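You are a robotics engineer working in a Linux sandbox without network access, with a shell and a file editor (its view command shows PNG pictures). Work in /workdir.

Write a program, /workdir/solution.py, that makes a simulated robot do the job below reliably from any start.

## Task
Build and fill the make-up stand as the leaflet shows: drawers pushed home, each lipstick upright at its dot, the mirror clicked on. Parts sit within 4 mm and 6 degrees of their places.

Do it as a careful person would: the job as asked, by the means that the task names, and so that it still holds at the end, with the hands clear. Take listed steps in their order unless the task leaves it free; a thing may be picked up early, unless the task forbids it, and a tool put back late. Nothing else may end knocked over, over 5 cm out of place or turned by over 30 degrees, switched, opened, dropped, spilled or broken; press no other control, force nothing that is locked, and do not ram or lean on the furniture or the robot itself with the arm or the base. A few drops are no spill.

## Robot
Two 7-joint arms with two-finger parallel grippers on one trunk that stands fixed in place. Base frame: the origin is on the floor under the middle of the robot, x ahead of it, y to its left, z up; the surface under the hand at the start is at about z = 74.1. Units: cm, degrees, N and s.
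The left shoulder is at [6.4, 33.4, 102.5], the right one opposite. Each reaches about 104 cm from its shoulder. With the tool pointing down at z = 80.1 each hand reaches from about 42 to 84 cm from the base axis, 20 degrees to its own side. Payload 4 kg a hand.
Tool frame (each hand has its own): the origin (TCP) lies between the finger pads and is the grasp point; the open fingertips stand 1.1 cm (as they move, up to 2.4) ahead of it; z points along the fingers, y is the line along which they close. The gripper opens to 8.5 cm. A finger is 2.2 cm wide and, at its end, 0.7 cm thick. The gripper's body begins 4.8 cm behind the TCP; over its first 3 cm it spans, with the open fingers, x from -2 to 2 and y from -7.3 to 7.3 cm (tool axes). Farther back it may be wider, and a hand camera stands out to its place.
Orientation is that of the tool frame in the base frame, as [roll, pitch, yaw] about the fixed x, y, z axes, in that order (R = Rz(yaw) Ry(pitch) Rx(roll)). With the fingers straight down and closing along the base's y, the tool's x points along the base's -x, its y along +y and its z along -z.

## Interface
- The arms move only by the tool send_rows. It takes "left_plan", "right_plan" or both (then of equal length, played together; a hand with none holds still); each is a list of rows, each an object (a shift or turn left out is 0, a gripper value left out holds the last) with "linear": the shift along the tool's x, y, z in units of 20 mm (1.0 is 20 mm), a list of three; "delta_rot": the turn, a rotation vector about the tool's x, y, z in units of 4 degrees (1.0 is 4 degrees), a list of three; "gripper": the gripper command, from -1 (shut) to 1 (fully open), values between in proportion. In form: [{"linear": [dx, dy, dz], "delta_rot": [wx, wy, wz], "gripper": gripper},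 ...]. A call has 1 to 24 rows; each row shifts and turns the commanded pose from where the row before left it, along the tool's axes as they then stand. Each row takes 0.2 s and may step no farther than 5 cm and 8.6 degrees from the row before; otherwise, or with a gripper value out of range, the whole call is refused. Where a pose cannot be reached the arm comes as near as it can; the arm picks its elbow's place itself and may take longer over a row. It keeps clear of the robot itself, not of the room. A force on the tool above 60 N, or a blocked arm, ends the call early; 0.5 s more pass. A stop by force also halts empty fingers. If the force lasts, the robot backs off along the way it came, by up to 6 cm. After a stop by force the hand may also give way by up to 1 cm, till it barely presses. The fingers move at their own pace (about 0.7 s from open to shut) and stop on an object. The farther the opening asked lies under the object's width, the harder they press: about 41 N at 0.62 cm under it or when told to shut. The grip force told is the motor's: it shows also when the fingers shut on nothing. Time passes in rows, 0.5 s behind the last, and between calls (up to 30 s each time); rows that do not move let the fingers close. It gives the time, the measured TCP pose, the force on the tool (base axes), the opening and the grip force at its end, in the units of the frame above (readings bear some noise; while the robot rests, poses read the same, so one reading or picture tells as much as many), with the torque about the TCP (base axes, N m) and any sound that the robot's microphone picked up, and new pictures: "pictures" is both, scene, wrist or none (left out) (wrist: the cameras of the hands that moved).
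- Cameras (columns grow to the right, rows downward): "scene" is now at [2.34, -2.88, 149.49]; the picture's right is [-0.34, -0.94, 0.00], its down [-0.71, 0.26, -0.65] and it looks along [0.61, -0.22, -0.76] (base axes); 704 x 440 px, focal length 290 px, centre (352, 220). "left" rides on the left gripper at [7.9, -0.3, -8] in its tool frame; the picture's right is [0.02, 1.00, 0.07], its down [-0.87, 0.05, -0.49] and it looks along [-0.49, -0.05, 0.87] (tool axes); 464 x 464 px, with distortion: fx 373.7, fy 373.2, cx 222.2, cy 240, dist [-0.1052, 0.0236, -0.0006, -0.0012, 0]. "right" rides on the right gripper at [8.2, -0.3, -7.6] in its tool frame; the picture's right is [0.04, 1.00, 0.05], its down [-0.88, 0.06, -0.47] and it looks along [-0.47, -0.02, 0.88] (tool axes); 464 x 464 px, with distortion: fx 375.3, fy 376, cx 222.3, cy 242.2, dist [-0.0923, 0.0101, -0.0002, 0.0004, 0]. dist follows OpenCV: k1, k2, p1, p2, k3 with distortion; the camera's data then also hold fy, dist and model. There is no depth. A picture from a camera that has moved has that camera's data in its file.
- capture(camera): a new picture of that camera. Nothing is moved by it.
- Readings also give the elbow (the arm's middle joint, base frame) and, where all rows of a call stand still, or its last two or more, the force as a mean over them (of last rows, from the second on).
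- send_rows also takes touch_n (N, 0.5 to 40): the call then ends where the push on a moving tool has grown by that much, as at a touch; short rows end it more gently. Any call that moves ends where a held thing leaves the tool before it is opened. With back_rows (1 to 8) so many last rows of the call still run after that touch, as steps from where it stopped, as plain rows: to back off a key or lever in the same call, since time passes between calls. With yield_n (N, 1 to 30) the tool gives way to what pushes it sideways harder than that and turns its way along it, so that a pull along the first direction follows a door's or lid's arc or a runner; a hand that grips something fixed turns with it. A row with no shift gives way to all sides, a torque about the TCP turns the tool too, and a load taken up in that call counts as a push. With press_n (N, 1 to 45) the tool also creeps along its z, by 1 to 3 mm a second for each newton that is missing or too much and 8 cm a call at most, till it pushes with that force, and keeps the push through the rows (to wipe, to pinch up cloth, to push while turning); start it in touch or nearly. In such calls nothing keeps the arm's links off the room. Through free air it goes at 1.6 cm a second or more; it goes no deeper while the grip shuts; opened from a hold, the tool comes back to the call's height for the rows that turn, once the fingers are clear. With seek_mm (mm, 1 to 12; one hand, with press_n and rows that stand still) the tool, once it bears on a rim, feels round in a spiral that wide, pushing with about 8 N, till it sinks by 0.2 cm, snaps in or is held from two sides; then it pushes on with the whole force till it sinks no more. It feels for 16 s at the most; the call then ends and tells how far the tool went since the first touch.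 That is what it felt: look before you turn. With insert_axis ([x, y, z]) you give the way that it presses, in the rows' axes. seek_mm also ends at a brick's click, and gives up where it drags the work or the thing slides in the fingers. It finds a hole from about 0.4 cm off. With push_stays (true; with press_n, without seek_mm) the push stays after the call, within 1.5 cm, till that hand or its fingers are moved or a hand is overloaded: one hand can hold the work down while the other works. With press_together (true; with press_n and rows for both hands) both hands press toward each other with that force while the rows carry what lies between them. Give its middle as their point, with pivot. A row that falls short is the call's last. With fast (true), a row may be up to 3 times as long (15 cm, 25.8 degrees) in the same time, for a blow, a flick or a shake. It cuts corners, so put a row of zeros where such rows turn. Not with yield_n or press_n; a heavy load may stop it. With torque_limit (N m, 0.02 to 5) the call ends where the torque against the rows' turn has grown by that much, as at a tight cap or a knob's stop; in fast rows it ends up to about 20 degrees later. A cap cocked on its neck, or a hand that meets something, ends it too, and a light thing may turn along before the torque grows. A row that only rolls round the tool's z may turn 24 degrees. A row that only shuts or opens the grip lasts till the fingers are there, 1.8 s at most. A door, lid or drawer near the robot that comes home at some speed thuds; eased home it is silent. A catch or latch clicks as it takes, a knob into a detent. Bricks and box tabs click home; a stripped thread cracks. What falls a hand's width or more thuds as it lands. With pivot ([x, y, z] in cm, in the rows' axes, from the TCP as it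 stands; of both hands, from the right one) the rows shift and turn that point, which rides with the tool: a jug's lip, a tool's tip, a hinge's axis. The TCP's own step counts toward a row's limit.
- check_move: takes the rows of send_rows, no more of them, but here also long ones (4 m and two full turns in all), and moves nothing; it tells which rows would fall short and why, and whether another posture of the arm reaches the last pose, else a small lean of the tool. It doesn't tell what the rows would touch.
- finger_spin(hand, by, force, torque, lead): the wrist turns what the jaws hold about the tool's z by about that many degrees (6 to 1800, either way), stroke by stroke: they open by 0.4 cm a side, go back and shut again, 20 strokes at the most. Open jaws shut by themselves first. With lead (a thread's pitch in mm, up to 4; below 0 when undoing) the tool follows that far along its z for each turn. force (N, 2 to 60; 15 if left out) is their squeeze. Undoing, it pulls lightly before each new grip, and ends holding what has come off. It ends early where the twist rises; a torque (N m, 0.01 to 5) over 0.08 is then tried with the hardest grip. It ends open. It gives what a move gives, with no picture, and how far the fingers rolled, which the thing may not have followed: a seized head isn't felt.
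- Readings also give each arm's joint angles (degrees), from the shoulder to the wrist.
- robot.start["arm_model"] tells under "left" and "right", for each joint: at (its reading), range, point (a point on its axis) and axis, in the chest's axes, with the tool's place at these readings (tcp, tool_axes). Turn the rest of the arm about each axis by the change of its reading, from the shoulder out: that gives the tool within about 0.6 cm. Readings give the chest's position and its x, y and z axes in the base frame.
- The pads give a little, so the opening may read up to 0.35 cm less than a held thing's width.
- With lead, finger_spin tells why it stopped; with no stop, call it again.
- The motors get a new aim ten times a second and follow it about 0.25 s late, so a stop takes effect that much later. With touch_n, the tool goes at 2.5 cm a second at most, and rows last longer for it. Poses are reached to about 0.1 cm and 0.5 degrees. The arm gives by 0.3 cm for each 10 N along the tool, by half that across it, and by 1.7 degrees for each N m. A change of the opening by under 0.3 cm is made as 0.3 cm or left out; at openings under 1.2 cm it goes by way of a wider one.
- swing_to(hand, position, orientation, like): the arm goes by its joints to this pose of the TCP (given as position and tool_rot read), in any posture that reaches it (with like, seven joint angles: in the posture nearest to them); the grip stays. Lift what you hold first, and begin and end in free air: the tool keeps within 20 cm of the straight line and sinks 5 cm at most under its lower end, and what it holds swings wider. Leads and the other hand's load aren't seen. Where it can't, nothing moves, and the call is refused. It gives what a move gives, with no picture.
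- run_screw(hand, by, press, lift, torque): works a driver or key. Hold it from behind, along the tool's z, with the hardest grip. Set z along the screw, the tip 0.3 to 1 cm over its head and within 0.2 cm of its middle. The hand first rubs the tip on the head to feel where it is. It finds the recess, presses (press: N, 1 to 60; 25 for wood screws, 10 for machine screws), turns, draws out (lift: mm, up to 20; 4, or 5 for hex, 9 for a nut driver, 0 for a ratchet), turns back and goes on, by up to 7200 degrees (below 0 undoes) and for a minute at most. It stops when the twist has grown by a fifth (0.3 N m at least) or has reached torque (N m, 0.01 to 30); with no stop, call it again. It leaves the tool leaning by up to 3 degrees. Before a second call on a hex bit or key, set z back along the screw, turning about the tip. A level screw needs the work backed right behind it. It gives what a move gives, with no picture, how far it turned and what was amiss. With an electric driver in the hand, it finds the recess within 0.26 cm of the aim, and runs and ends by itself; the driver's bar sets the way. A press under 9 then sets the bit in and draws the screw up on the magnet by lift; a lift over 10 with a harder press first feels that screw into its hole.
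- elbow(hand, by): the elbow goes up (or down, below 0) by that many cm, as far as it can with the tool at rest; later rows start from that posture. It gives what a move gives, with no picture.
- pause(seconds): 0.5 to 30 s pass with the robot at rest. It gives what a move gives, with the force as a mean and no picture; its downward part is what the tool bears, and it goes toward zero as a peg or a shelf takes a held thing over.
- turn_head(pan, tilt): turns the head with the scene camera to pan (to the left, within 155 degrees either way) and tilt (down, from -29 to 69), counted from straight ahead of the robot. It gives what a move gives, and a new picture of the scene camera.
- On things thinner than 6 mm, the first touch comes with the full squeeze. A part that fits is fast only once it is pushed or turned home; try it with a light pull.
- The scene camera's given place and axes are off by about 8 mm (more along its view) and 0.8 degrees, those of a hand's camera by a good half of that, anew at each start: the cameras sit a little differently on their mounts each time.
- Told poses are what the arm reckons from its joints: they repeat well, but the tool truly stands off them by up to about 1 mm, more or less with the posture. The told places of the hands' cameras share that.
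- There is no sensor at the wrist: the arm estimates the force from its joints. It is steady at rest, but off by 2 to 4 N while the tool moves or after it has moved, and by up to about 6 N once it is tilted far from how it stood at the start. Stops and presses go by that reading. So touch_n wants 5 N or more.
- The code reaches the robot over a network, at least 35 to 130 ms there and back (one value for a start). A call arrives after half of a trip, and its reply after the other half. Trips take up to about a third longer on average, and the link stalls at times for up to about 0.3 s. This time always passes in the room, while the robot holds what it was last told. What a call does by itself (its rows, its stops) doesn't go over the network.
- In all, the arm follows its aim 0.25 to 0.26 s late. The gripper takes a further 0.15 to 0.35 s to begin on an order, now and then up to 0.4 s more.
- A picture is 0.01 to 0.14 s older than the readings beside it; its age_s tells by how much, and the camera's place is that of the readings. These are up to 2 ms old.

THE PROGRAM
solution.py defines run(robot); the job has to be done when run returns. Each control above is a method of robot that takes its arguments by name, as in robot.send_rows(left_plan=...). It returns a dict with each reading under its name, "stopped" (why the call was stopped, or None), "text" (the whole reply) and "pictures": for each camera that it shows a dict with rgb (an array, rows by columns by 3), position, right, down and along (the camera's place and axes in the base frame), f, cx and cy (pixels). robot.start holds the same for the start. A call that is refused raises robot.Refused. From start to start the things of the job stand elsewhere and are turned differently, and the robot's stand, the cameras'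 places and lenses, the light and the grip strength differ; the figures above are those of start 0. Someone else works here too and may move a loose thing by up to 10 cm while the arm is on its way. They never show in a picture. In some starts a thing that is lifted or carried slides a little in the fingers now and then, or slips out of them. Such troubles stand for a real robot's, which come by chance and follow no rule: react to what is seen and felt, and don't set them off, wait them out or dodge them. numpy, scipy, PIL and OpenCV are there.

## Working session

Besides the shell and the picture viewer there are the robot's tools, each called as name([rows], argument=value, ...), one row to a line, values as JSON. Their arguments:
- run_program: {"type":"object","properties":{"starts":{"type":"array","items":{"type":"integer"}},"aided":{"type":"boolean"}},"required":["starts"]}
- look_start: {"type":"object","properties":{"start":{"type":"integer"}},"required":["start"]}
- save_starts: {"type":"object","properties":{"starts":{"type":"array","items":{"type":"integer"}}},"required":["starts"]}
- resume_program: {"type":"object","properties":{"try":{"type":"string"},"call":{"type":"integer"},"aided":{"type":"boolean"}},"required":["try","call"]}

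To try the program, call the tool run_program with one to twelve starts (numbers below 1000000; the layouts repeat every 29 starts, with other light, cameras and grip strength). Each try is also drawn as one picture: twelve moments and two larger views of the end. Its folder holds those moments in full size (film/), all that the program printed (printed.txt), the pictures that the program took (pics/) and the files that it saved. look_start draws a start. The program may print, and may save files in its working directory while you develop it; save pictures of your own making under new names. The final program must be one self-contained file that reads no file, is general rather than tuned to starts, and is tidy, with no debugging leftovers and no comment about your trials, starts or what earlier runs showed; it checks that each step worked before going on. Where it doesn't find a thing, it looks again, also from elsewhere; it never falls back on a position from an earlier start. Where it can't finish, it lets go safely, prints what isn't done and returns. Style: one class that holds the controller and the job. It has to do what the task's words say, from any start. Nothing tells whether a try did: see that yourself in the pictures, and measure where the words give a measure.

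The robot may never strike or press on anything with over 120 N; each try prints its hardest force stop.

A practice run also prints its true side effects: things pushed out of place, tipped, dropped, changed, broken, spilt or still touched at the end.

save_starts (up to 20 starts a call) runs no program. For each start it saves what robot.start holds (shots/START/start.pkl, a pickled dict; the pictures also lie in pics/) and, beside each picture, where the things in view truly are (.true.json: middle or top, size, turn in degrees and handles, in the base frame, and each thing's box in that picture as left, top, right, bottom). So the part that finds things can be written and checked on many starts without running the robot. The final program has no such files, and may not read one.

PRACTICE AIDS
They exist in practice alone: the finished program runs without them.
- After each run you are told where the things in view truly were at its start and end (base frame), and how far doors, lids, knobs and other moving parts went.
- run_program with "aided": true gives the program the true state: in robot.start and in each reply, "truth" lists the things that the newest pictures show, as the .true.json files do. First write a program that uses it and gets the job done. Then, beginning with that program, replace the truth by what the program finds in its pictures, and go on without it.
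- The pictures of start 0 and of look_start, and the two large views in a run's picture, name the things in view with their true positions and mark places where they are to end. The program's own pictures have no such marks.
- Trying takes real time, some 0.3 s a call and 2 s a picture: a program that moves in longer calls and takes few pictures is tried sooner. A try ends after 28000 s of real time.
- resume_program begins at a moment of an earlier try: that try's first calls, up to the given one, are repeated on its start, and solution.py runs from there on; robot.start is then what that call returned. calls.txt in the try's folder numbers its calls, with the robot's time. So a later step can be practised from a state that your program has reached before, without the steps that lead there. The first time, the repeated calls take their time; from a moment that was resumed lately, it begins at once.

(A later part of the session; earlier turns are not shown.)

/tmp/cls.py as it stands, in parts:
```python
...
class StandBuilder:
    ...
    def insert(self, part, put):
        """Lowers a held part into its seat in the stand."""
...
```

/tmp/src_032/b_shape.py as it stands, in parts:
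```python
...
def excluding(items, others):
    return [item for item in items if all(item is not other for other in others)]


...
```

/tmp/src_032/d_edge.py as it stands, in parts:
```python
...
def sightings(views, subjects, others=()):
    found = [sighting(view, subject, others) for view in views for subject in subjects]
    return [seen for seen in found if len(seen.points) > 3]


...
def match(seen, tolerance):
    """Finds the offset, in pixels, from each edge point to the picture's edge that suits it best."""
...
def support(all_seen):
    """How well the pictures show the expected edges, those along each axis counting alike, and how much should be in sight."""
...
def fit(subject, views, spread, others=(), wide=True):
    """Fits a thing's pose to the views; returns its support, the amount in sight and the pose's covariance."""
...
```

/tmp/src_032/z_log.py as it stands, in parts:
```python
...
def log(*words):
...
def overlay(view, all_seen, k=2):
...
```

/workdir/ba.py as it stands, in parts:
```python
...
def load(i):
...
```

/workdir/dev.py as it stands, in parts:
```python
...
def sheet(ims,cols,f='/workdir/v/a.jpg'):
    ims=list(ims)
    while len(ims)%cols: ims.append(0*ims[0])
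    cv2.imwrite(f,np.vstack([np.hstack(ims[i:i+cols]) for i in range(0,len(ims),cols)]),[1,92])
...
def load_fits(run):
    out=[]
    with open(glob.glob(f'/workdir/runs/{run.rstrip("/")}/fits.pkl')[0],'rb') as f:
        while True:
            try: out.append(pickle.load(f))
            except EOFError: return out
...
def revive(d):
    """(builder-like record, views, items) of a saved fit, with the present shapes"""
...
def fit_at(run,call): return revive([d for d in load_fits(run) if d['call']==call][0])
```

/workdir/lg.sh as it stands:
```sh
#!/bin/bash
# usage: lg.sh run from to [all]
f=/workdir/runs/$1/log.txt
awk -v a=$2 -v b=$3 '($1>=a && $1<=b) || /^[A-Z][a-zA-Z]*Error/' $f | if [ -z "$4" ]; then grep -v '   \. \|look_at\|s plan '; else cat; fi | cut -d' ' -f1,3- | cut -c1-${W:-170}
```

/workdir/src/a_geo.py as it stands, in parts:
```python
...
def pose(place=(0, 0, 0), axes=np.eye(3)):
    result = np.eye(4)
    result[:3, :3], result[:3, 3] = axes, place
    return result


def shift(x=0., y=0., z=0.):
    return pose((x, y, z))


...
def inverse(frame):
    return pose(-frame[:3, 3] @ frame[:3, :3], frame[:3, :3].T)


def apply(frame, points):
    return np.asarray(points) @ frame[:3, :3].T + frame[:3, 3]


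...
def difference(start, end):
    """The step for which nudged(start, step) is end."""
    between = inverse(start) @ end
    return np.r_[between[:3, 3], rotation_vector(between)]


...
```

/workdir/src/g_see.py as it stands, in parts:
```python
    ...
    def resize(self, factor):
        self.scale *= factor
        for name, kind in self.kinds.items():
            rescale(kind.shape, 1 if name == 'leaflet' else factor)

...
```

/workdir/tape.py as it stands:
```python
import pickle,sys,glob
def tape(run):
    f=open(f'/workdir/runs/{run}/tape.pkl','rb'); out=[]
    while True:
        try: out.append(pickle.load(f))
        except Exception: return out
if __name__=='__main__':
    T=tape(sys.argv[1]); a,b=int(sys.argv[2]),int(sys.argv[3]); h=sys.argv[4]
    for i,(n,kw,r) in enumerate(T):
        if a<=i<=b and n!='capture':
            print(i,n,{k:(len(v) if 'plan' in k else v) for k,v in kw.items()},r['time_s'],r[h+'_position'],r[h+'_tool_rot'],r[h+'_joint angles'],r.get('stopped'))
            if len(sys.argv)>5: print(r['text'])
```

```bash
cd /workdir && W=200 ./lg.sh 037_start22 151 162 all; W=200 ./lg.sh 037_start22 221 238 all; W=220 ./lg.sh 037_start22 354 500 | grep -v "travel fault"; ls runs/037_start22/fit_* | head -50 | xargs -n1 basename | tr '\n' ' '; grep -n "^def " dev.py
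```

```text
151 measure upright 0.74 [-0.01 -0.05 0.05 -0.37 -0.19 -0.06] base 0.85 [0 -0.02 0 -0.03 0.01 -0.02] [0.05 0 -0.05 0 0.07 0]
151 PLACED upright [-0.02 0.05 0 -0.04 0.29 0.24]
151 POINT 3
151 plan upright left [0 0 5.2] 0 12.75 1.10 left [0 0 5.2] 0 0.13 3.20 meet None cost 12.89
151 CHOSEN upright left [0 0 5.2] 0 12.75 1.10 left [0 0 5.2] 0 0.13 3.20 meet None cost 12.89
152    . l 2 [50.12 -15.59 87.63] err [0.03 -0.03 -0.09] 0.52 F [-0.3 0.5 -0.2] open 1.08  
154    . l 15 [66.58 33.81 87.59] err [-0.05 -0.02 0.11] 0.25 F [-0.4 -0.1 -1.6] open 1.08  
155 measure upright 0.82 [0.45 0.07 -0.02 -0.09 0.29 1.79]
156    . l 6 [66.59 34.27 84.73] err [-0.05 -0.1 0.06] 0.37 F [-1.4 -0.5 0.8] open 1.08  
157    . l 2 [66.62 34.41 84.79] err [-0.05 -0.03 0.16] 0.18 F [-1.7 0.1 0.4] open 1.08  
158    . l 2 [66.62 34.3 84.65] err [-0.06 -0.11 0.1] 0.20 F [-1.9 0.8 1.2] open 1.08  
159    . l 2 [66.69 34.4 84.68] err [0 -0.06 0.12] 0.49 F [-2.7 -0.2 0.1] open 1.08  
160    . l 4 [66.7 34.37 82.2] err [0.02 -0.09 1.85] 0.76 F [-0.2 0.7 1.4] open 1.08 {'touch_n': 9} stopped in row 3 (left hand): touch; the commanded pose now lies on the row's line, as far along as 
161    . l 4 [66.53 34.39 87.52] err [-0.09 0.03 0.05] 0.58 F [-3.3 1 -1.3] open 1.08  
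161 MISHAP the fingers met something on their way to the upright work>advance>carry_out>fetch>grasp
161 POINT mishap
221 measure upright 0.71 [0 0.01 -0.03 -0.13 0.2 0.13] base 0.77 [-0.01 -0.03 0 -0.06 0.01 0.03] [0.03 0.01 -0.08 0.12 0.05 0]
221 PLACED upright [-0.01 0.02 -0.01 0.11 0.01 -0.13]
221 POINT 4
221 plan back panel left [2.5 0 4.4] 0 1.15 3.00 left [2.5 0 4.4] 0 2.98 3.00 meet None cost 4.12
221 CHOSEN back panel left [2.5 0 4.4] 0 1.15 3.00 left [2.5 0 4.4] 0 2.98 3.00 meet None cost 4.12
222    . l 2 [49.59 -4 90.18] err [-0.02 0.07 0.11] 0.20 F [0.5 -0.3 -3.2] open 3.16  
224    . l 13 [68.8 35.93 86.75] err [-0.11 0.18 0.09] 0.28 F [0.7 -1.5 2] open 3.16  
225 measure back panel 0.87 [-0.01 0 0 0 0.04 0]
225 POINT 4
225 plan back panel left [-2.5 0 4.4] 0 0.13 3.00 left [-2.5 0 4.4] 0 2.27 3.00 meet None cost 2.39
225 CHOSEN back panel left [-2.5 0 4.4] 0 0.13 3.00 left [-2.5 0 4.4] 0 2.27 3.00 meet None cost 2.39
226    . l 2 [68.79 35.89 86.75] err [-0.12 0.14 0.09] 0.28 F [0.8 -1.5 2.1] open 3.16  
228    . l 3 [71.3 35.57 86.74] err [-0.15 0.09 0.09] 0.20 F [0.5 -1.7 0.3] open 3.16  
229 measure back panel 0.83 [-0.03 0 0 -0.01 0.04 0]
230    . l 6 [71.37 35.56 83.97] err [-0.13 0.08 0.13] 0.30 F [-1.2 -0.7 -0.3] open 3.16  
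231    . l 4 [71.46 35.65 79.72] err [-0.06 0.14 0.08] 0.30 F [-0.6 -0.8 0.7] open 3.16 {'touch_n': 9} 
232    . l 2 [71.46 35.64 79.72] err [-0.06 0.13 0.08] 0.30 F [-1 -0.9 0.6] open 0.60  
233    . l 5 [71.4 35.68 82.73] err [-0.12 0.17 0.09] 0.30 F [0.1 -0.6 -2.1] open 0.60  
235    . l 16 [56.76 -1.01 82.57] err [-0.03 0.11 0.07] 0.10 F [-0.9 -0.2 0.4] open 0.60  
236 look_at right 34.91
237 measure back panel 0.47 [-1.25 0.03 0.09 0.21 0.18 0] base 0.70 [-0.05 0.05 -0.04 -0.03 0.07 -0.1] [0.01 -0.02 -0.04 0.07 0.02 0.07]
238 look_at right 34.49
354 still base 0.77 1058.29 [-0.07 -0.01 0.01 -0.33 -0.03 -0.1]
354 measure base 0.72 [0.08 -0.01 -0.05 -0.02 0.02 0.05] [0.07 -0.02 -0.01 -0.07 0.03 -0.02] [0.03 0 -0.03 0.14 -0.02 -0.03] [0.04 0 -0.04 0.14 -0.01 -0.03]
354 still upright 0.59 312.71 [0.08 0.06 0.01 -0.26 -0.69 -0.07]
358 measure upright 0.63 [0.06 0.07 0.05 -0.13 0.08 -0.04] [-0.05 0.02 -0.03 -0.01 -0.08 -0.02]
358 still upright 0.69 320.08 [-0.03 0.04 0.01 -0.28 0.26 0.11]
358 still upright 0.70 276.78 [0.03 0.03 -0.06 -0.43 0.32 -0.22]
358 still deck 0.79 2153.43 [0.03 -0.02 0.02 0 -0.04 0.03]
358 still drawer 0.79 661.26 [0.05 -0.04 -0.07 -0.23 -0.16 0.08]
358 still drawer 0.78 857.78 [0.02 -0.03 0.03 0.15 -0.08 0.1]
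358 still ruby lipstick 0.82 158.12 [-0.03 0.03 0.01 0.04 0 0]
358 still rose lipstick 0.74 250.26 [-0.01 0 0.02 0.07 -0.05 0]
358 still coral lipstick 0.78 160.51 [-0.01 0.02 0 0.12 -0.13 0]
358 still plum lipstick 0.82 132.90 [-0.02 0.02 -0.01 0.11 -0.46 0]
358 still cocoa lipstick 0.80 175.08 [-0.04 0 0.03 -0.08 0.01 0]
358 still onyx lipstick 0.85 151.13 [-0.01 0.05 0 0.11 -0.03 0]
358 still powder brush 0.79 55.19 [-0.03 0.03 -0.02 0.16 -0.32 0]
358 still powder brush 0.81 27.81 [-0.06 0.01 -0.02 0.04 0.23 0]
358 still shadow brush 0.85 55.07 [0.02 0.04 -0.01 0.09 -0.44 0]
358 still shadow brush 0.87 34.88 [-0.02 0 -0.01 -0.11 0.05 0]
358 still post 0.76 33.55 [-0.02 0 0 -0.16 0.01 -0.06]
358 still mirror 0.63 193.67 [-0.03 0.12 -0.06 -0.06 -0.3 0.37]
366 measure back panel 0.29 [-0.01 0.03 -0.03 0.25 0.28 -0.01] [0.01 0 -0.02 0.01 0.03 0]
372 POINT 4
372 CHOSEN back panel left [2.5 0 4.4] 0 0.14 3.00 left [2.5 0 4.4] 0 2.56 3.00 meet None cost 2.70
376 measure back panel 0.82 [-0.01 0 0 0 0.02 0]
376 POINT 4
376 CHOSEN back panel left [2.5 0 4.4] 0 0.08 3.00 left [2.5 0 4.4] 0 2.52 3.00 meet None cost 2.61
380 measure back panel 0.88 [0.02 0 0 0 -0.03 0]
380 POINT 4
380 CHOSEN back panel left [2.5 0 4.4] 0 0.15 3.00 left [2.5 0 4.4] 0 2.58 3.00 meet None cost 2.72
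384 measure back panel 0.83 [0 0 -0.01 0.01 -0.01 0]
384 POINT 4
384 CHOSEN back panel left [2.5 0 4.4] 0 0.13 3.00 left [2.5 0 4.4] 0 2.55 3.00 meet None cost 2.68
388 measure back panel 0.81 [0.11 0 -0.01 0 0.07 0.01]
388 POINT 4
388 CHOSEN back panel left [2.5 0 4.4] 0 0.08 3.00 left [2.5 0 4.4] 0 2.53 3.00 meet None cost 2.62
392 measure back panel 0.88 [0.01 0 0 0.01 -0.03 0]
392 POINT 4
392 CHOSEN back panel left [2.5 0 4.4] 0 0.16 3.00 left [2.5 0 4.4] 0 2.58 3.00 meet None cost 2.74
396 measure back panel 0.77 [0 0 -0.01 0.01 0.07 0]
396 POINT 4
396 CHOSEN back panel left [2.5 0 4.4] 0 0.07 3.00 left [2.5 0 4.4] 0 2.53 3.00 meet None cost 2.61
400 measure back panel 0.88 [0.01 0 0 0.02 -0.05 0]
400 POINT 4
400 CHOSEN back panel left [2.5 0 4.4] 0 0.14 3.00 left [2.5 0 4.4] 0 2.59 3.00 meet None cost 2.73
404 measure back panel 0.83 [0 0 0 0.03 -0.01 0]
404 POINT 4
404 CHOSEN back panel left [2.5 0 4.4] 0 0.12 3.00 left [2.5 0 4.4] 0 2.56 3.00 meet None cost 2.68
408 measure back panel 0.80 [0 0 0 0.01 0.06 0]
408 POINT 4
408 CHOSEN back panel left [2.5 0 4.4] 0 0.10 3.00 left [2.5 0 4.4] 0 2.55 3.00 meet None cost 2.64
412 measure back panel 0.91 [0 0 0 0.01 -0.04 0]
425 measure back panel 0.58 [-0.55 0.11 0.23 0.97 0.33 0] base 0.68 [-0.01 0.28 -0.04 0 0.12 -0.06] [0.03 0.02 -0.03 -0.1 -0.05 -0.01]
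429 short back panel 0.58
436 measure back panel 0.71 [0.43 0.03 -0.27 0.48 -2.23 0.01] base 0.65 [0.1 -0.37 0.03 0.11 -0.09 -1.61] [-0.02 0.03 -0.01 0.08 -0.01 0.01]
442 short back panel 0.25
446 measure back panel 0.76 [-0.07 -0.01 0.19 -0.22 -1.58 -0.04] base 0.68 [-0.71 0.45 0.05 0.07 0.01 -2.99] [-0.05 0.05 0.03 -0.01 -0.04 -0.05]
449 measure back panel 0.92 [2.57 0.02 -0.11 0.27 -0.05 0.08] base 0.67 [-0.11 -0.6 0 0.03 0 -0.08] [-0.01 0.03 -0.01 0.02 -0.04 0.06]
455 short back panel -0.18
457 measure back panel 0.93 [0 0.01 0.14 -0.01 0.01 -0.14] base 0.63 [0.07 -0.46 -0.01 0.02 -0.03 0.27] [-0.04 0.02 0.05 -0.05 -0.05 0.02]
461 measure back panel 0.82 [0.02 -0.06 0.05 -0.06 0.09 0.11] base 0.58 [0.02 0 0.07 0.04 0.05 0] [-0.06 0.04 0.01 -0.08 -0.08 0.04]
461 PLACED back panel [-0.06 -0.03 -0.07 0.42 0.06 0.01]
461 POINT 5
461 CHOSEN deck right [0 5.2 2.7] 0 1.36 4.70 right [0 5.2 2.7] 0 1.51 4.70 meet None cost 2.88
467 measure deck 0.72 [0 0 0 -0.04 0 0]
473 ELBOW right [12 49 -38 75 30 66 125] [32 43 0 75 0 62 146]
479 measure deck 0.66 [0.02 0 -0.01 0.28 -0.43 0.08] base 0.70 [-0.08 -0.1 -0.05 -0.1 -0.03 -0.09] [0 0.05 -0.09 0.03 -0.07 -0.01]
484 short deck 0.04
486 measure deck 0.65 [0 0 0 -0.03 -0.03 -0.04] base 0.67 [0.02 0.02 -0.01 0 0.01 0.1] [-0.01 0.03 -0.1 0.04 -0.03 -0.07]
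490 measure deck 0.72 [-0.03 0.02 0.1 0.01 -0.19 -0.04] base 0.69 [0 -0.01 0 0 0.01 -0.04] [0 0.01 -0.08 0.01 -0.05 -0.09]
490 PLACED deck [-0.01 0.06 0.03 0.02 -0.11 -0.08]
490 POINT 6
497 measure deck 0.78 [0 -0.01 0.04 0.03 0.03 0] [-0.01 0.02 0.02 0.05 -0.1 -0.01]
497 DOTS ['ruby', 'rose', 'cora', 'plum', 'coco', 'onyx'] [3.63 2.16 2.09 2.34 2.4 2.47] [11.94 4.11 6.38 6.76 6.17 8.13]
497 POINT 6
497 CHOSEN drawer right [0 -7.9 3.1] 15 5.14 3.90 right [0 -7.9 3.1] 15 8.26 3.90 meet None cost 13.40
fit_0053_upright.jpg fit_0066_upright.jpg fit_0073_upright.jpg fit_0077_upright.jpg fit_0083_drawer.jpg fit_0095_drawer.jpg fit_0109_upright.jpg fit_0120_upright.jpg fit_0127_upright.jpg fit_0141_upright.jpg fit_0147_upright.jpg fit_0151_upright.jpg fit_0155_upright.jpg fit_0195_base.jpg fit_0199_upright.jpg fit_0212_upright.jpg fit_0217_upright.jpg fit_0221_upright.jpg fit_0225_back.jpg fit_0229_back.jpg fit_0237_back.jpg fit_0239_back.jpg fit_0241_back.jpg fit_0243_back.jpg fit_0269_base.jpg fit_0277_back.jpg fit_0279_back.jpg fit_0281_back.jpg fit_0283_back.jpg fit_0309_base.jpg fit_0313_upright.jpg fit_0322_back.jpg fit_0324_back.jpg fit_0326_back.jpg fit_0328_back.jpg fit_0354_base.jpg fit_0358_upright.jpg fit_0366_back.jpg fit_0376_back.jpg fit_0380_back.jpg fit_0384_back.jpg fit_0388_back.jpg fit_0392_back.jpg fit_0396_back.jpg fit_0400_back.jpg fit_0404_back.jpg fit_0408_back.jpg fit_0412_back.jpg fit_0425_back.jpg fit_0436_back.jpg 5:def wire(im,view,body,F,k=1,col=(0,255,255)):
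9:def sheet(ims,cols,f='/workdir/v/a.jpg'):
13:def ray(v,u):
16:def plan_map(p,extra=()):
37:def tape_views(p,run,upto=9999):
44:def world(run):
46:def old_world(i):
52:def crops(p,V,t,centre=None,half=None,n=8,size=200,draw=True):
66:def offline(i,run):
68:def ready(f):
79:def draw_plan(p,way=(),k=3.2):
88:def load_fits(run):
95:def revive(d):
106:def fit_at(run,call): return revive([d for d in load_fits(run) if d['call']==call][0])
```

```bash
cd /workdir && sed -n 9,12p dev.py; python - <<'E'
import cv2,numpy as np
r='runs/037_start22/'
a=[cv2.imread(r+f) for f in ('fit_0155_upright.jpg','fit_0229_back.jpg')]
b=cv2.imread(r+'fit_0237_back.jpg')
im=np.vstack([np.hstack(a),b])
cv2.imwrite('v/a.jpg',cv2.resize(im,None,fx=.75,fy=.75,interpolation=cv2.INTER_AREA))
E
```

```text
def sheet(ims,cols,f='/workdir/v/a.jpg'):
    ims=list(ims)
    while len(ims)%cols: ims.append(0*ims[0])
    cv2.imwrite(f,np.vstack([np.hstack(ims[i:i+cols]) for i in range(0,len(ims),cols)]),[1,92])
```

View /workdir/v/a.jpg

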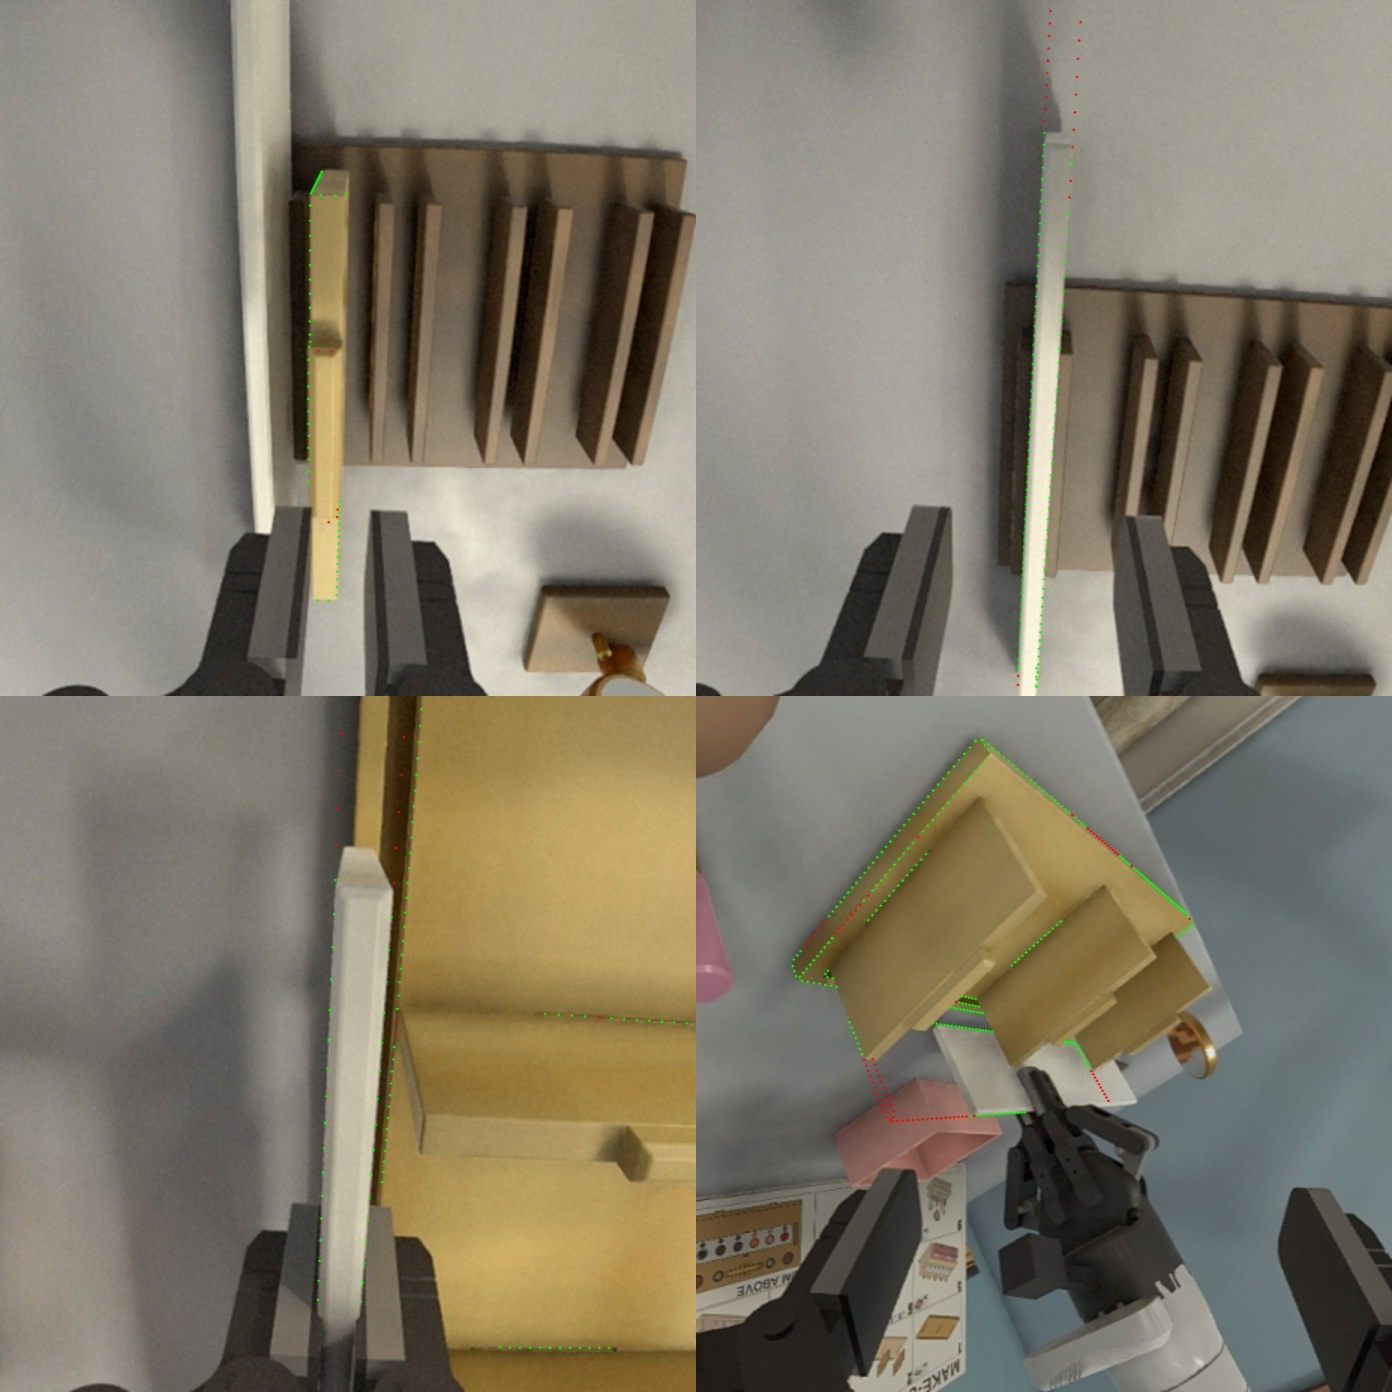

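```bash
cd /workdir && cat src/d_edge.py; sed -n 88,110p dev.py
```

```text
# ---------------------------------------------------------------- fitting shapes to the edges in pictures

def told_camera(picture):
    axes = np.array([picture['right'], picture['down'], picture['along']]).T
    return pose(picture['position'], Rotation.from_matrix(axes).as_matrix())


def make_view(name, picture, mount, tools, hands):
    """A picture with all that is needed to place it; mount and error are the corrections to its told pose."""
    return Record(name=name, told=told_camera(picture), mount=mount, tools=tools, hands=hands,
                  rgb=picture['rgb'],  #D
                  error=Record(pose=pose()), centre=np.array([picture['cx'], picture['cy']]) - .5,
                  focal=np.array([picture['f'], picture.get('fy', picture['f'])]), lens=picture.get('dist', [0] * 5),
                  smooth=cv2.GaussianBlur(picture['rgb'].astype(np.float32), (0, 0), .7), tones=None)


def camera_of(view, subject=None):
    """The camera's pose; the arm's error plays no part for what rides on the camera's own hand."""
    frame = view.told @ view.mount.pose
    return frame if subject is not None and subject.hand == view.name else frame @ view.error.pose


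def placed(subject, view):
    return view.tools[subject.hand] @ subject.pose if subject.hand else subject.pose


def project(view, camera, points):
    local = (points - camera[:3, 3]) @ camera[:3, :3]
    depth = np.maximum(local[..., 2], 1e-3)
    x, y = local[..., 0] / depth, local[..., 1] / depth
    k1, k2, p1, p2, k3 = view.lens
    r = np.minimum(x * x + y * y, 1.6)
    gain = 1 + r * (k1 + r * (k2 + r * k3)) + np.clip(2 * (p1 * y + p2 * x), -.02, .02)
    return np.stack([x * gain + p2 * r, y * gain + p1 * r], -1) * view.focal + view.centre


def inside(view, pixels, border=3):
    return ((pixels > border) & (pixels < np.array(view.smooth.shape[1::-1]) - 1 - border)).all(-1)


def sample(image, pixels):
    grid = np.clip(pixels, -9, 9999).astype(np.float32)
    values = cv2.remap(image, grid.reshape(len(grid), -1, 2), None, cv2.INTER_LINEAR, borderMode=cv2.BORDER_REPLICATE)
    return values.reshape(pixels.shape[:-1] + image.shape[2:])


def unhidden(eye, points, blockers):
    """Which points an eye sees past the blockers, given as (shape, pose, margin)."""
    seen, rays = np.ones(len(points), bool), unit(points - eye)
    for body, frame, margin in blockers:
        towards = apply(frame, body.centre) - eye
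        near = seen & (towards @ towards - (rays @ towards) ** 2 < body.radius ** 2)
        if near.any():
            back = inverse(frame)
            seen[near] = ~hidden_by(body, apply(back, eye), apply(back, points[near]), margin)
    return seen


def visible(view, points, things, subject=None):
    camera = camera_of(view, subject)
    seen = inside(view, project(view, camera, points))
    if seen.any():
        blockers = [(item, -.04) for item in things] + [(hand, .12) for hand in view.hands if hand is not subject]
        seen[seen] = unhidden(camera[:3, 3], points[seen], [(item.shape, placed(item, view), m) for item, m in blockers])
    return seen


def sighting(view, subject, others):
    """The edge points of a thing that a view should show."""
    body, frame = subject.shape, placed(subject, view)
    to_eye = apply(inverse(frame), camera_of(view, subject)[:3, 3]) - body.points
    level = to_eye * [1, 1, 0]
    lean = np.minimum(abs(body.radii) / (norm(level, axis=1) + 1e-9), 1)[:, None]
    points = (body.points + abs(body.radii)[:, None] * lean * unit(level)
              + body.radii[:, None] * np.sqrt(1 - lean ** 2) * np.cross(Z, unit(level)))
    pixels_per_cm = view.focal[0] / norm(to_eye, axis=1)
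    widths = (body.faces @ unit(to_eye)[:, :, None])[..., 0].min(1) * pixels_per_cm
    crease = widths > 0
    spacing = EDGE_STEP * pixels_per_cm * norm(np.cross(body.tangents, unit(to_eye)), axis=1)
    keep = ~(crease & (widths < 3)) & (lean[:, 0] < .7) & ((points[:, 2] > subject.sunk) | (subject.sunk == 0))
    keep &= visible(view, apply(frame, points), [subject] + excluding(others, [subject]), subject)
    weights = np.where(crease, .5, 1) * np.minimum(spacing / 4, 1)
    return Record(view=view, subject=subject, points=points[keep], tangents=body.tangents[keep], weights=weights[keep])


def sightings(views, subjects, others=()):
    found = [sighting(view, subject, others) for view in views for subject in subjects]
    return [seen for seen in found if len(seen.points) > 3]


def riding(seen, carrier):
    """A sighting as a part of another thing, to which its subject is fixed."""
    seat = inverse(carrier.pose) @ seen.subject.pose
    return Record(view=seen.view, subject=carrier, points=apply(seat, seen.points), tangents=seen.tangents @ seat[:3, :3].T,
                  weights=seen.weights)


def finger_sightings(views):
    return [sighting(view, view.hands[0], ()) for view in views]


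def scan(seen, reach):
    """Samples how strong the picture's edges are across each edge point, in half pixels to either side."""
    view = seen.view
    frame, camera = placed(seen.subject, view), camera_of(view, seen.subject)
    seen.world = apply(frame, seen.points)
    pixels = project(view, camera, seen.world + .01 * np.array([0 * X, X, Y, Z])[:, None])
    seen.pixels, slopes = pixels[0], (pixels[1:] - pixels[0]) / .01
    along = unit(np.einsum('ink,ni->nk', slopes, seen.tangents @ frame[:3, :3].T))
    seen.across = along[:, ::-1] * [1, -1]
    seen.gain = np.einsum('ink,nk->ni', slopes, seen.across)
    steps = np.arange(-2 * reach - 1, 2 * reach + 2) / 2
    track = seen.pixels[:, None] + steps[:, None] * seen.across[:, None]
    colours = sum(sample(view.smooth, track + side * along[:, None]) for side in (-1.3, 0, 1.3)) / 3
    seen.contrast = cv2.GaussianBlur(norm(colours[:, 2:] - colours[:, :-2], axis=2), (5, 1), .9)


def match(seen, tolerance):
    """Finds the offset, in pixels, from each edge point to the picture's edge that suits it best."""
    reach = int(2.5 * tolerance + 2)
    scan(seen, reach)
    before, here, after = seen.contrast[:, :-2], seen.contrast[:, 1:-1], seen.contrast[:, 2:]
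    peak = (here >= before) & (here > after)
    offsets = (np.arange(1 - 2 * reach, 2 * reach) + (before - after) / np.minimum(2 * (before + after) - 4 * here, -1e-6)) / 2
    strength = peak * here ** 2 / (here ** 2 + 6. ** 2)
    best = (strength * here ** .3 * np.exp(-.5 * np.minimum((offsets / tolerance) ** 2, 50))).argmax(1)[:, None]
    seen.strength = np.take_along_axis(strength, best, 1)[:, 0]
    seen.offsets = np.take_along_axis(offsets * peak, best, 1)[:, 0]


def leverage(seen, frame):
    """Pixels that each edge point moves for a step of the given frame."""
    moments = np.cross(seen.world - frame[:3, 3], seen.gain)
    return np.c_[seen.gain @ frame[:3, :3], np.radians(moments) @ frame[:3, :3]]


def normal_equations(all_seen, free, tolerance, extra=None, extras=0):
    """Least-squares terms of the matched edges; free lists (record, spread of its six steps, expected pose)."""
    slots = {id(record): 6 * i + np.arange(6) for i, (record, _, _) in enumerate(free)}
    prior = np.r_[np.concatenate([np.maximum(spread, 1e-4) for _, spread, _ in free]) ** -2, np.ones(extras)]
    matrix = np.diag(prior)
    vector = prior * np.r_[np.concatenate([difference(r.pose, expected) for r, _, expected in free]), np.zeros(extras)]
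    for seen in all_seen:
        match(seen, tolerance)
        view, subject = seen.view, seen.subject
        by_camera = -leverage(seen, camera_of(view, subject))
        movers = [(subject, leverage(seen, placed(subject, view))), (view.mount, by_camera)]
        movers += [(view.error, by_camera)] if subject.hand != view.name else []
        blocks = [(slots[id(record)], block) for record, block in movers if id(record) in slots]
        blocks += [(6 * len(free) + np.arange(extras), extra(seen))] if extras else []
        columns, jacobian = np.concatenate([b[0] for b in blocks]), np.hstack([b[1] for b in blocks])
        weights = seen.weights * seen.strength / (1 + (seen.offsets / tolerance) ** 2) ** 2 / tolerance ** 2
        matrix[np.ix_(columns, columns)] += jacobian.T * weights @ jacobian
        vector[columns] += jacobian.T @ (weights * seen.offsets)
    return matrix, vector


def adjust(all_seen, free, tolerances=(2.5, 1.5, 1., .8, .8), extra=None, extras=0):
    """Moves the free poses until the edges agree; returns the last step and its covariance."""
    for tolerance in tolerances:
        matrix, vector = normal_equations(all_seen, free, tolerance, extra, extras)
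        step = np.linalg.solve(matrix, vector)
        for i, (record, _, _) in enumerate(free):
            record.pose = nudged(record.pose, step[6 * i:])
    return step, np.linalg.inv(matrix)


def search(all_seen, record, spread, moves):
    """Moves a pose to where most edges are met, anywhere within its spread; moves gives the pixels per step."""
    if not all_seen:
        return
    spread, rows = np.asarray(spread, float), []
    for seen in all_seen:
        scan(seen, 1)
    typical = np.concatenate([norm(moves(seen) * spread, axis=1) for seen in all_seen])
    reach, stride = int(np.clip(3 * np.percentile(typical, 90), 4, 70)), 1 + len(typical) // 350
    for seen in all_seen:
        scan(seen, reach)
        rows.append(np.c_[moves(seen), seen.weights[:, None] * seen.contrast / (seen.contrast + 15)][::stride])
    rows = np.vstack(rows).astype(np.float32)
    levers, profiles = rows[:, :6], np.pad(rows[:, 6:], ((0, 0), (1, 1)))
    starts = np.arange(len(rows)) * profiles.shape[1] + 2 * reach + 1
    random = np.random.default_rng(0)
    best = np.zeros((1, 6))
    for width, count in ((1.1, 4000), (.35, 2000), (.15, 1500), (.06, 1000)):
        blurred = cv2.GaussianBlur(profiles, (0, 1), max(.25 * width * np.median(typical), .6), sigmaY=.01).ravel()
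        steps = np.vstack([best, best[np.arange(count) % len(best)] + width * random.normal(size=(count, 6))])
        offsets = np.rint((2 * steps * spread).astype(np.float32) @ levers.T).astype(np.int32)
        scores = blurred[starts + np.clip(offsets, -2 * reach - 1, 2 * reach + 1)].sum(1)
        scores *= 1 - .004 * (steps ** 2 @ (spread > 0))
        best = steps[np.argsort(-scores)[:count // 60]]
    record.pose = nudged(record.pose, best[0] * spread)


def support(all_seen):
    """How well the pictures show the expected edges, those along each axis counting alike, and how much should be in sight."""
    met, total = np.zeros((2, 3))
    for seen in all_seen:
        match(seen, 1.)
        weights = seen.weights[:, None] * seen.tangents ** 2
        met += seen.strength * np.exp(-.5 * (seen.offsets / 1.2) ** 2) @ weights
        total += weights.sum(0)
    return np.cbrt(np.prod((met + 6 * met.sum() / max(total.sum(), 1e-9)) / (total + 6))), total.sum()


def fit(subject, views, spread, others=(), wide=True):
    """Fits a thing's pose to the views; returns its support, the amount in sight and the pose's covariance."""
    free = [(subject, np.asarray(spread, float), subject.pose)]
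    all_seen = sightings(views, [subject], others)
    if wide and all_seen:
        search(all_seen, subject, spread, lambda seen: leverage(seen, placed(subject, seen.view)))
        adjust(all_seen, free, (2.,))
        all_seen = sightings(views, [subject], others)
    _, covariance = adjust(all_seen, free, (1.5, 1., .8, .8))
    return Record(covariance=covariance, **dict(zip(('support', 'amount'), support(all_seen))))
def load_fits(run):
    out=[]
    with open(glob.glob(f'/workdir/runs/{run.rstrip("/")}/fits.pkl')[0],'rb') as f:
        while True:
            try: out.append(pickle.load(f))
            except EOFError: return out
_K={}
def revive(d):
    """(builder-like record, views, items) of a saved fit, with the present shapes"""
    if d['scale'] not in _K:
        _K[d['scale']]=all_kinds()
        for n,k in _K[d['scale']].items(): rescale(k.shape,1 if n=='leaflet' else d['scale'])
    p=StandBuilder.__new__(StandBuilder); p.kinds=_K[d['scale']]; p.scale=d['scale']; p.height=d['height']; p.things=[]
    for n,F,h,s in d['things']: t=thing(n,p.kinds[n].shape,F,h); t.sunk=s; p.things.append(t)
    V=[]
    for v in d['views']:
        v=Record(**vars(v)); v.rgb=cv2.imdecode(v.rgb,1); v.smooth=cv2.GaussianBlur(v.rgb.astype(np.float32),(0,0),.7); v.hands=[thing('hand',hand_shape(round(o,2)),pose(),h) for h,o in v.hands]; V.append(v)
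    return p,V,[p.things[i] for i in d['items']]
def fit_at(run,call): return revive([d for d in load_fits(run) if d['call']==call][0])
```

```bash
cd /workdir && cat > /tmp/g.py <<'E'
import sys; sys.path.insert(0,'/workdir')
from dev import *
import dev
run='037_start22'
st=pickle.load(open(f'runs/{run}/state_221.pkl','rb'))
true=[t for t in st['things'] if t.name=='back panel'][0].pose
for call in (225,229):
    p,V,(it,)=fit_at(run,call)
    print(call,difference(true,it.pose))
    others=excluding(p.things,[it])
    for s in [0]+list(np.arange(-10.5,11,2)):
        it.pose=true@shift(s); r=fit(it,V,[.2,.2,.04,.3,.3,2.3],others)
        S=sightings(V,[it],others); met,total=np.zeros((2,3))
        for seen in S:
            match(seen,1.); w=seen.weights[:,None]*seen.tangents**2; met+=seen.strength*np.exp(-.5*(seen.offsets/1.2)**2)@w; total+=w.sum(0)
        print(s,round(r.support,2),round(r.amount),met.round(1),total.round(1),difference(true,it.pose)[:2])
    it.pose=true
    cv2.imwrite(f'v/g{call}.jpg',overlay(V[0],sightings(V,[it],others),k=2))
sheet([cv2.resize(cv2.imread(f'v/g{c}.jpg'),None,fx=.7,fy=.7) for c in (225,229)],2)
E
python /tmp/g.py
```

```text
225 [-7.53 -0.03 -0.   -0.    0.09  0.02]
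0 0.82 133 [114.7   1.8   5.2] [119.9   2.   10.7] [ 0.03 -0.03]
-10.5 0.88 102 [75.9  0.2 19.5] [80.   2.  20.1] [-10.51  -0.03]
-8.5 0.87 114 [87.1  0.1 20. ] [91.   2.  20.5] [-8.54 -0.03]
-6.5 0.83 126 [98.1  0.1 17.7] [103.    2.   20.7] [-6.52 -0.03]
-4.5 0.85 132 [107.3   0.   12.2] [113.    0.   18.8] [-4.52 -0.03]
-2.5 0.8 131 [114.1   0.    4.9] [118.8   0.   11.8] [-2.5  -0.03]
-0.5 0.76 133 [116.8   0.    3.3] [122.2   0.   11.1] [-0.5  -0.03]
1.5 0.72 121 [108.1   0.    0.9] [115.    2.    4.2] [ 1.53 -0.03]
3.5 0.73 163 [98.1  0.1  1.4] [106.8   3.    4.3] [ 3.44 -0.02]
5.5 0.7 154 [120.1   0.3   9.7] [134.9   3.   16.7] [ 5.37 -0.02]
7.5 0.61 102 [102.3   0.1  15.5] [117.    3.   24.1] [ 7.37 -0.02]
9.5 0.6 93 [85.3  0.2 19.6] [101.8   3.   29.6] [ 9.4  -0.02]
229 [-7.59 -0.05 -0.01 -0.18  0.16  0.03]
0 0.84 165 [104.8   2.7   0.5] [111.3   3.    3.1] [-0.06 -0.05]
-10.5 0.76 118 [72.7  0.1 20. ] [94.   2.  20.5] [-10.55  -0.05]
-8.5 0.77 129 [84.   0.1 20. ] [106.    2.   20.7] [-8.52 -0.05]
-6.5 0.82 186 [92.5  0.  13.9] [114.    0.   16.8] [-6.51 -0.05]
-4.5 0.81 184 [97.4  0.   8.5] [119.7   0.   10.8] [-4.5  -0.05]
-2.5 0.65 186 [101.9   0.    4.1] [119.9   2.   10.8] [-2.51 -0.05]
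-0.5 0.75 168 [105.5   0.9   0.4] [113.7   3.    3.4] [-0.5  -0.05]
1.5 0.74 160 [99.5  0.1  0.9] [103.9   3.    5.5] [ 1.46 -0.05]
3.5 0.74 153 [123.1   0.2  12. ] [130.8   3.   18.8] [ 3.38 -0.05]
5.5 0.72 142 [107.4   0.1  15.8] [113.9   3.   25.7] [ 5.33 -0.04]
7.5 0.72 131 [90.2  0.2 20.4] [96.9  3.  30.6] [ 7.39 -0.04]
9.5 0.58 80 [72.7  0.1 21.3] [79.   3.  33.1] [ 9.42 -0.04]
```

View /workdir/v/a.jpg

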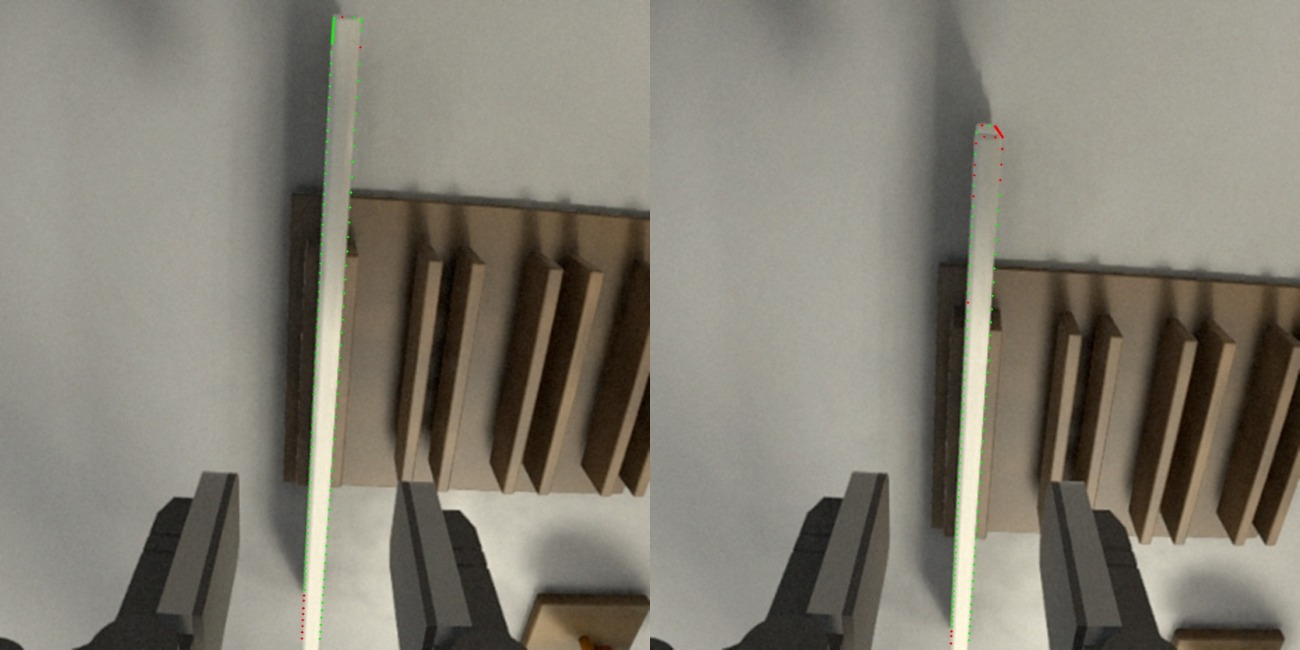

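```bash
cd /workdir && cat > /tmp/g.py <<'E'
import sys; sys.path.insert(0,'/workdir')
from dev import *
import re
rows=[]
for run in sys.argv[1:]:
    calls={int(l.split()[0]) for l in open(f'runs/{run}/log.txt') if ' PLACED ' in l}
    for d in load_fits(run):
        if d['call'] in calls:
            p,V,items=revive(d); base=[t for t in p.things if t.name=='base'][0]
            for t in p.things:
                loc=apply(inverse(base.pose),t.pose[:3,3])
                if t is not items[0] and not t.hand and abs(loc[0])<13 and abs(loc[1])<7.5 and loc[2]>.3:
                    s,a=support(sightings(V,[t],p.things))
                    if a>15 and s<.5: print(run,d['call'],items[0].name,'|',t.name,loc.round(1),round(s,2),round(a))
E
python /tmp/g.py 037_start22 037_start17 037_start19 037_start20 037_start21 037_start23 037_start25 037_start27 032_start5 032_start7 | awk '{ if ($(NF-1) < 0.42) print }' | head -90
```

```text
037_start22 461 back panel | upright [-0.   0.1  0.6] 0.12 151
037_start19 520 ruby lipstick | upright [-0.   0.1  0.5] 0.41 24
037_start20 243 drawer | upright [-11.    0.1   0.6] 0.21 17
037_start21 230 deck | upright [11.5  0.1  0.6] 0.41 33
037_start21 230 deck | upright [0.  0.1 0.6] 0.29 17
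037_start21 271 drawer | upright [0.  0.1 0.6] 0.37 32
037_start21 436 rose lipstick | back panel [0.1 6.3 0.6] 0.34 24
037_start21 461 coral lipstick | upright [-11.5   0.1   0.7] 0.37 26
037_start23 309 drawer | upright [0.  0.1 0.6] 0.26 20
037_start23 537 powder brush | back panel [-0.1  6.1  0.5] 0.31 37
037_start23 583 powder brush | drawer [-5.5  0.2  1.3] 0.38 43
037_start25 290 drawer | drawer [5.6 0.2 1.5] 0.38 39
037_start25 304 drawer | drawer [5.6 0.2 1.5] 0.31 49
037_start25 304 drawer | upright [-0.   0.1  0.6] 0.16 25
037_start27 211 deck | back panel [-0.   6.2  0.5] 0.35 15
037_start27 252 drawer | upright [11.1  0.1  0.6] 0.34 52
037_start27 299 drawer | upright [-11.2   0.1   0.5] 0.29 38
037_start27 315 drawer | drawer [5.6 0.2 1.4] 0.41 84
037_start27 315 drawer | upright [11.1  0.1  0.6] 0.3 21
037_start27 315 drawer | back panel [-0.   6.2  0.5] 0.24 28
037_start27 315 drawer | upright [-0.   0.1  0.5] 0.21 20
037_start27 315 drawer | upright [-11.2   0.1   0.5] 0.22 66
037_start27 340 ruby lipstick | upright [-11.2   0.1   0.5] 0.34 50
037_start27 361 plum lipstick | upright [-11.2   0.1   0.5] 0.17 24
037_start27 386 coral lipstick | upright [-11.2   0.1   0.5] 0.25 32
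037_start27 432 rose lipstick | upright [-11.2   0.1   0.5] 0.3 31
037_start27 508 shadow brush | upright [-11.2   0.1   0.5] 0.24 27
037_start27 538 powder brush | upright [-11.2   0.1   0.5] 0.25 39
037_start27 566 powder brush | upright [11.1  0.1  0.6] 0.36 53
037_start27 566 powder brush | back panel [-0.   6.2  0.5] 0.38 20
032_start5 231 deck | upright [-11.4   0.1   0.6] 0.28 39
032_start5 325 drawer | upright [-11.4   0.1   0.6] 0.41 19
032_start5 392 cocoa lipstick | upright [11.4  0.2  0.6] 0.33 25
032_start5 418 coral lipstick | upright [-11.4   0.1   0.6] 0.32 16
032_start5 567 powder brush | upright [-11.4   0.1   0.6] 0.33 17
032_start7 304 drawer | upright [11.4  0.1  0.6] 0.38 24
032_start7 304 drawer | upright [0.  0.1 0.5] 0.25 27
032_start7 355 drawer | upright [-11.4   0.1   0.6] 0.33 66
032_start7 402 coral lipstick | upright [-11.4   0.1   0.6] 0.37 23
032_start7 425 plum lipstick | upright [11.4  0.1  0.6] 0.19 37
032_start7 449 cocoa lipstick | upright [11.4  0.1  0.6] 0.23 45
032_start7 449 cocoa lipstick | upright [0.  0.1 0.5] 0.41 17
032_start7 550 shadow brush | upright [11.4  0.1  0.6] 0.2 19
032_start7 600 powder brush | upright [-11.4   0.1   0.6] 0.39 38
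```

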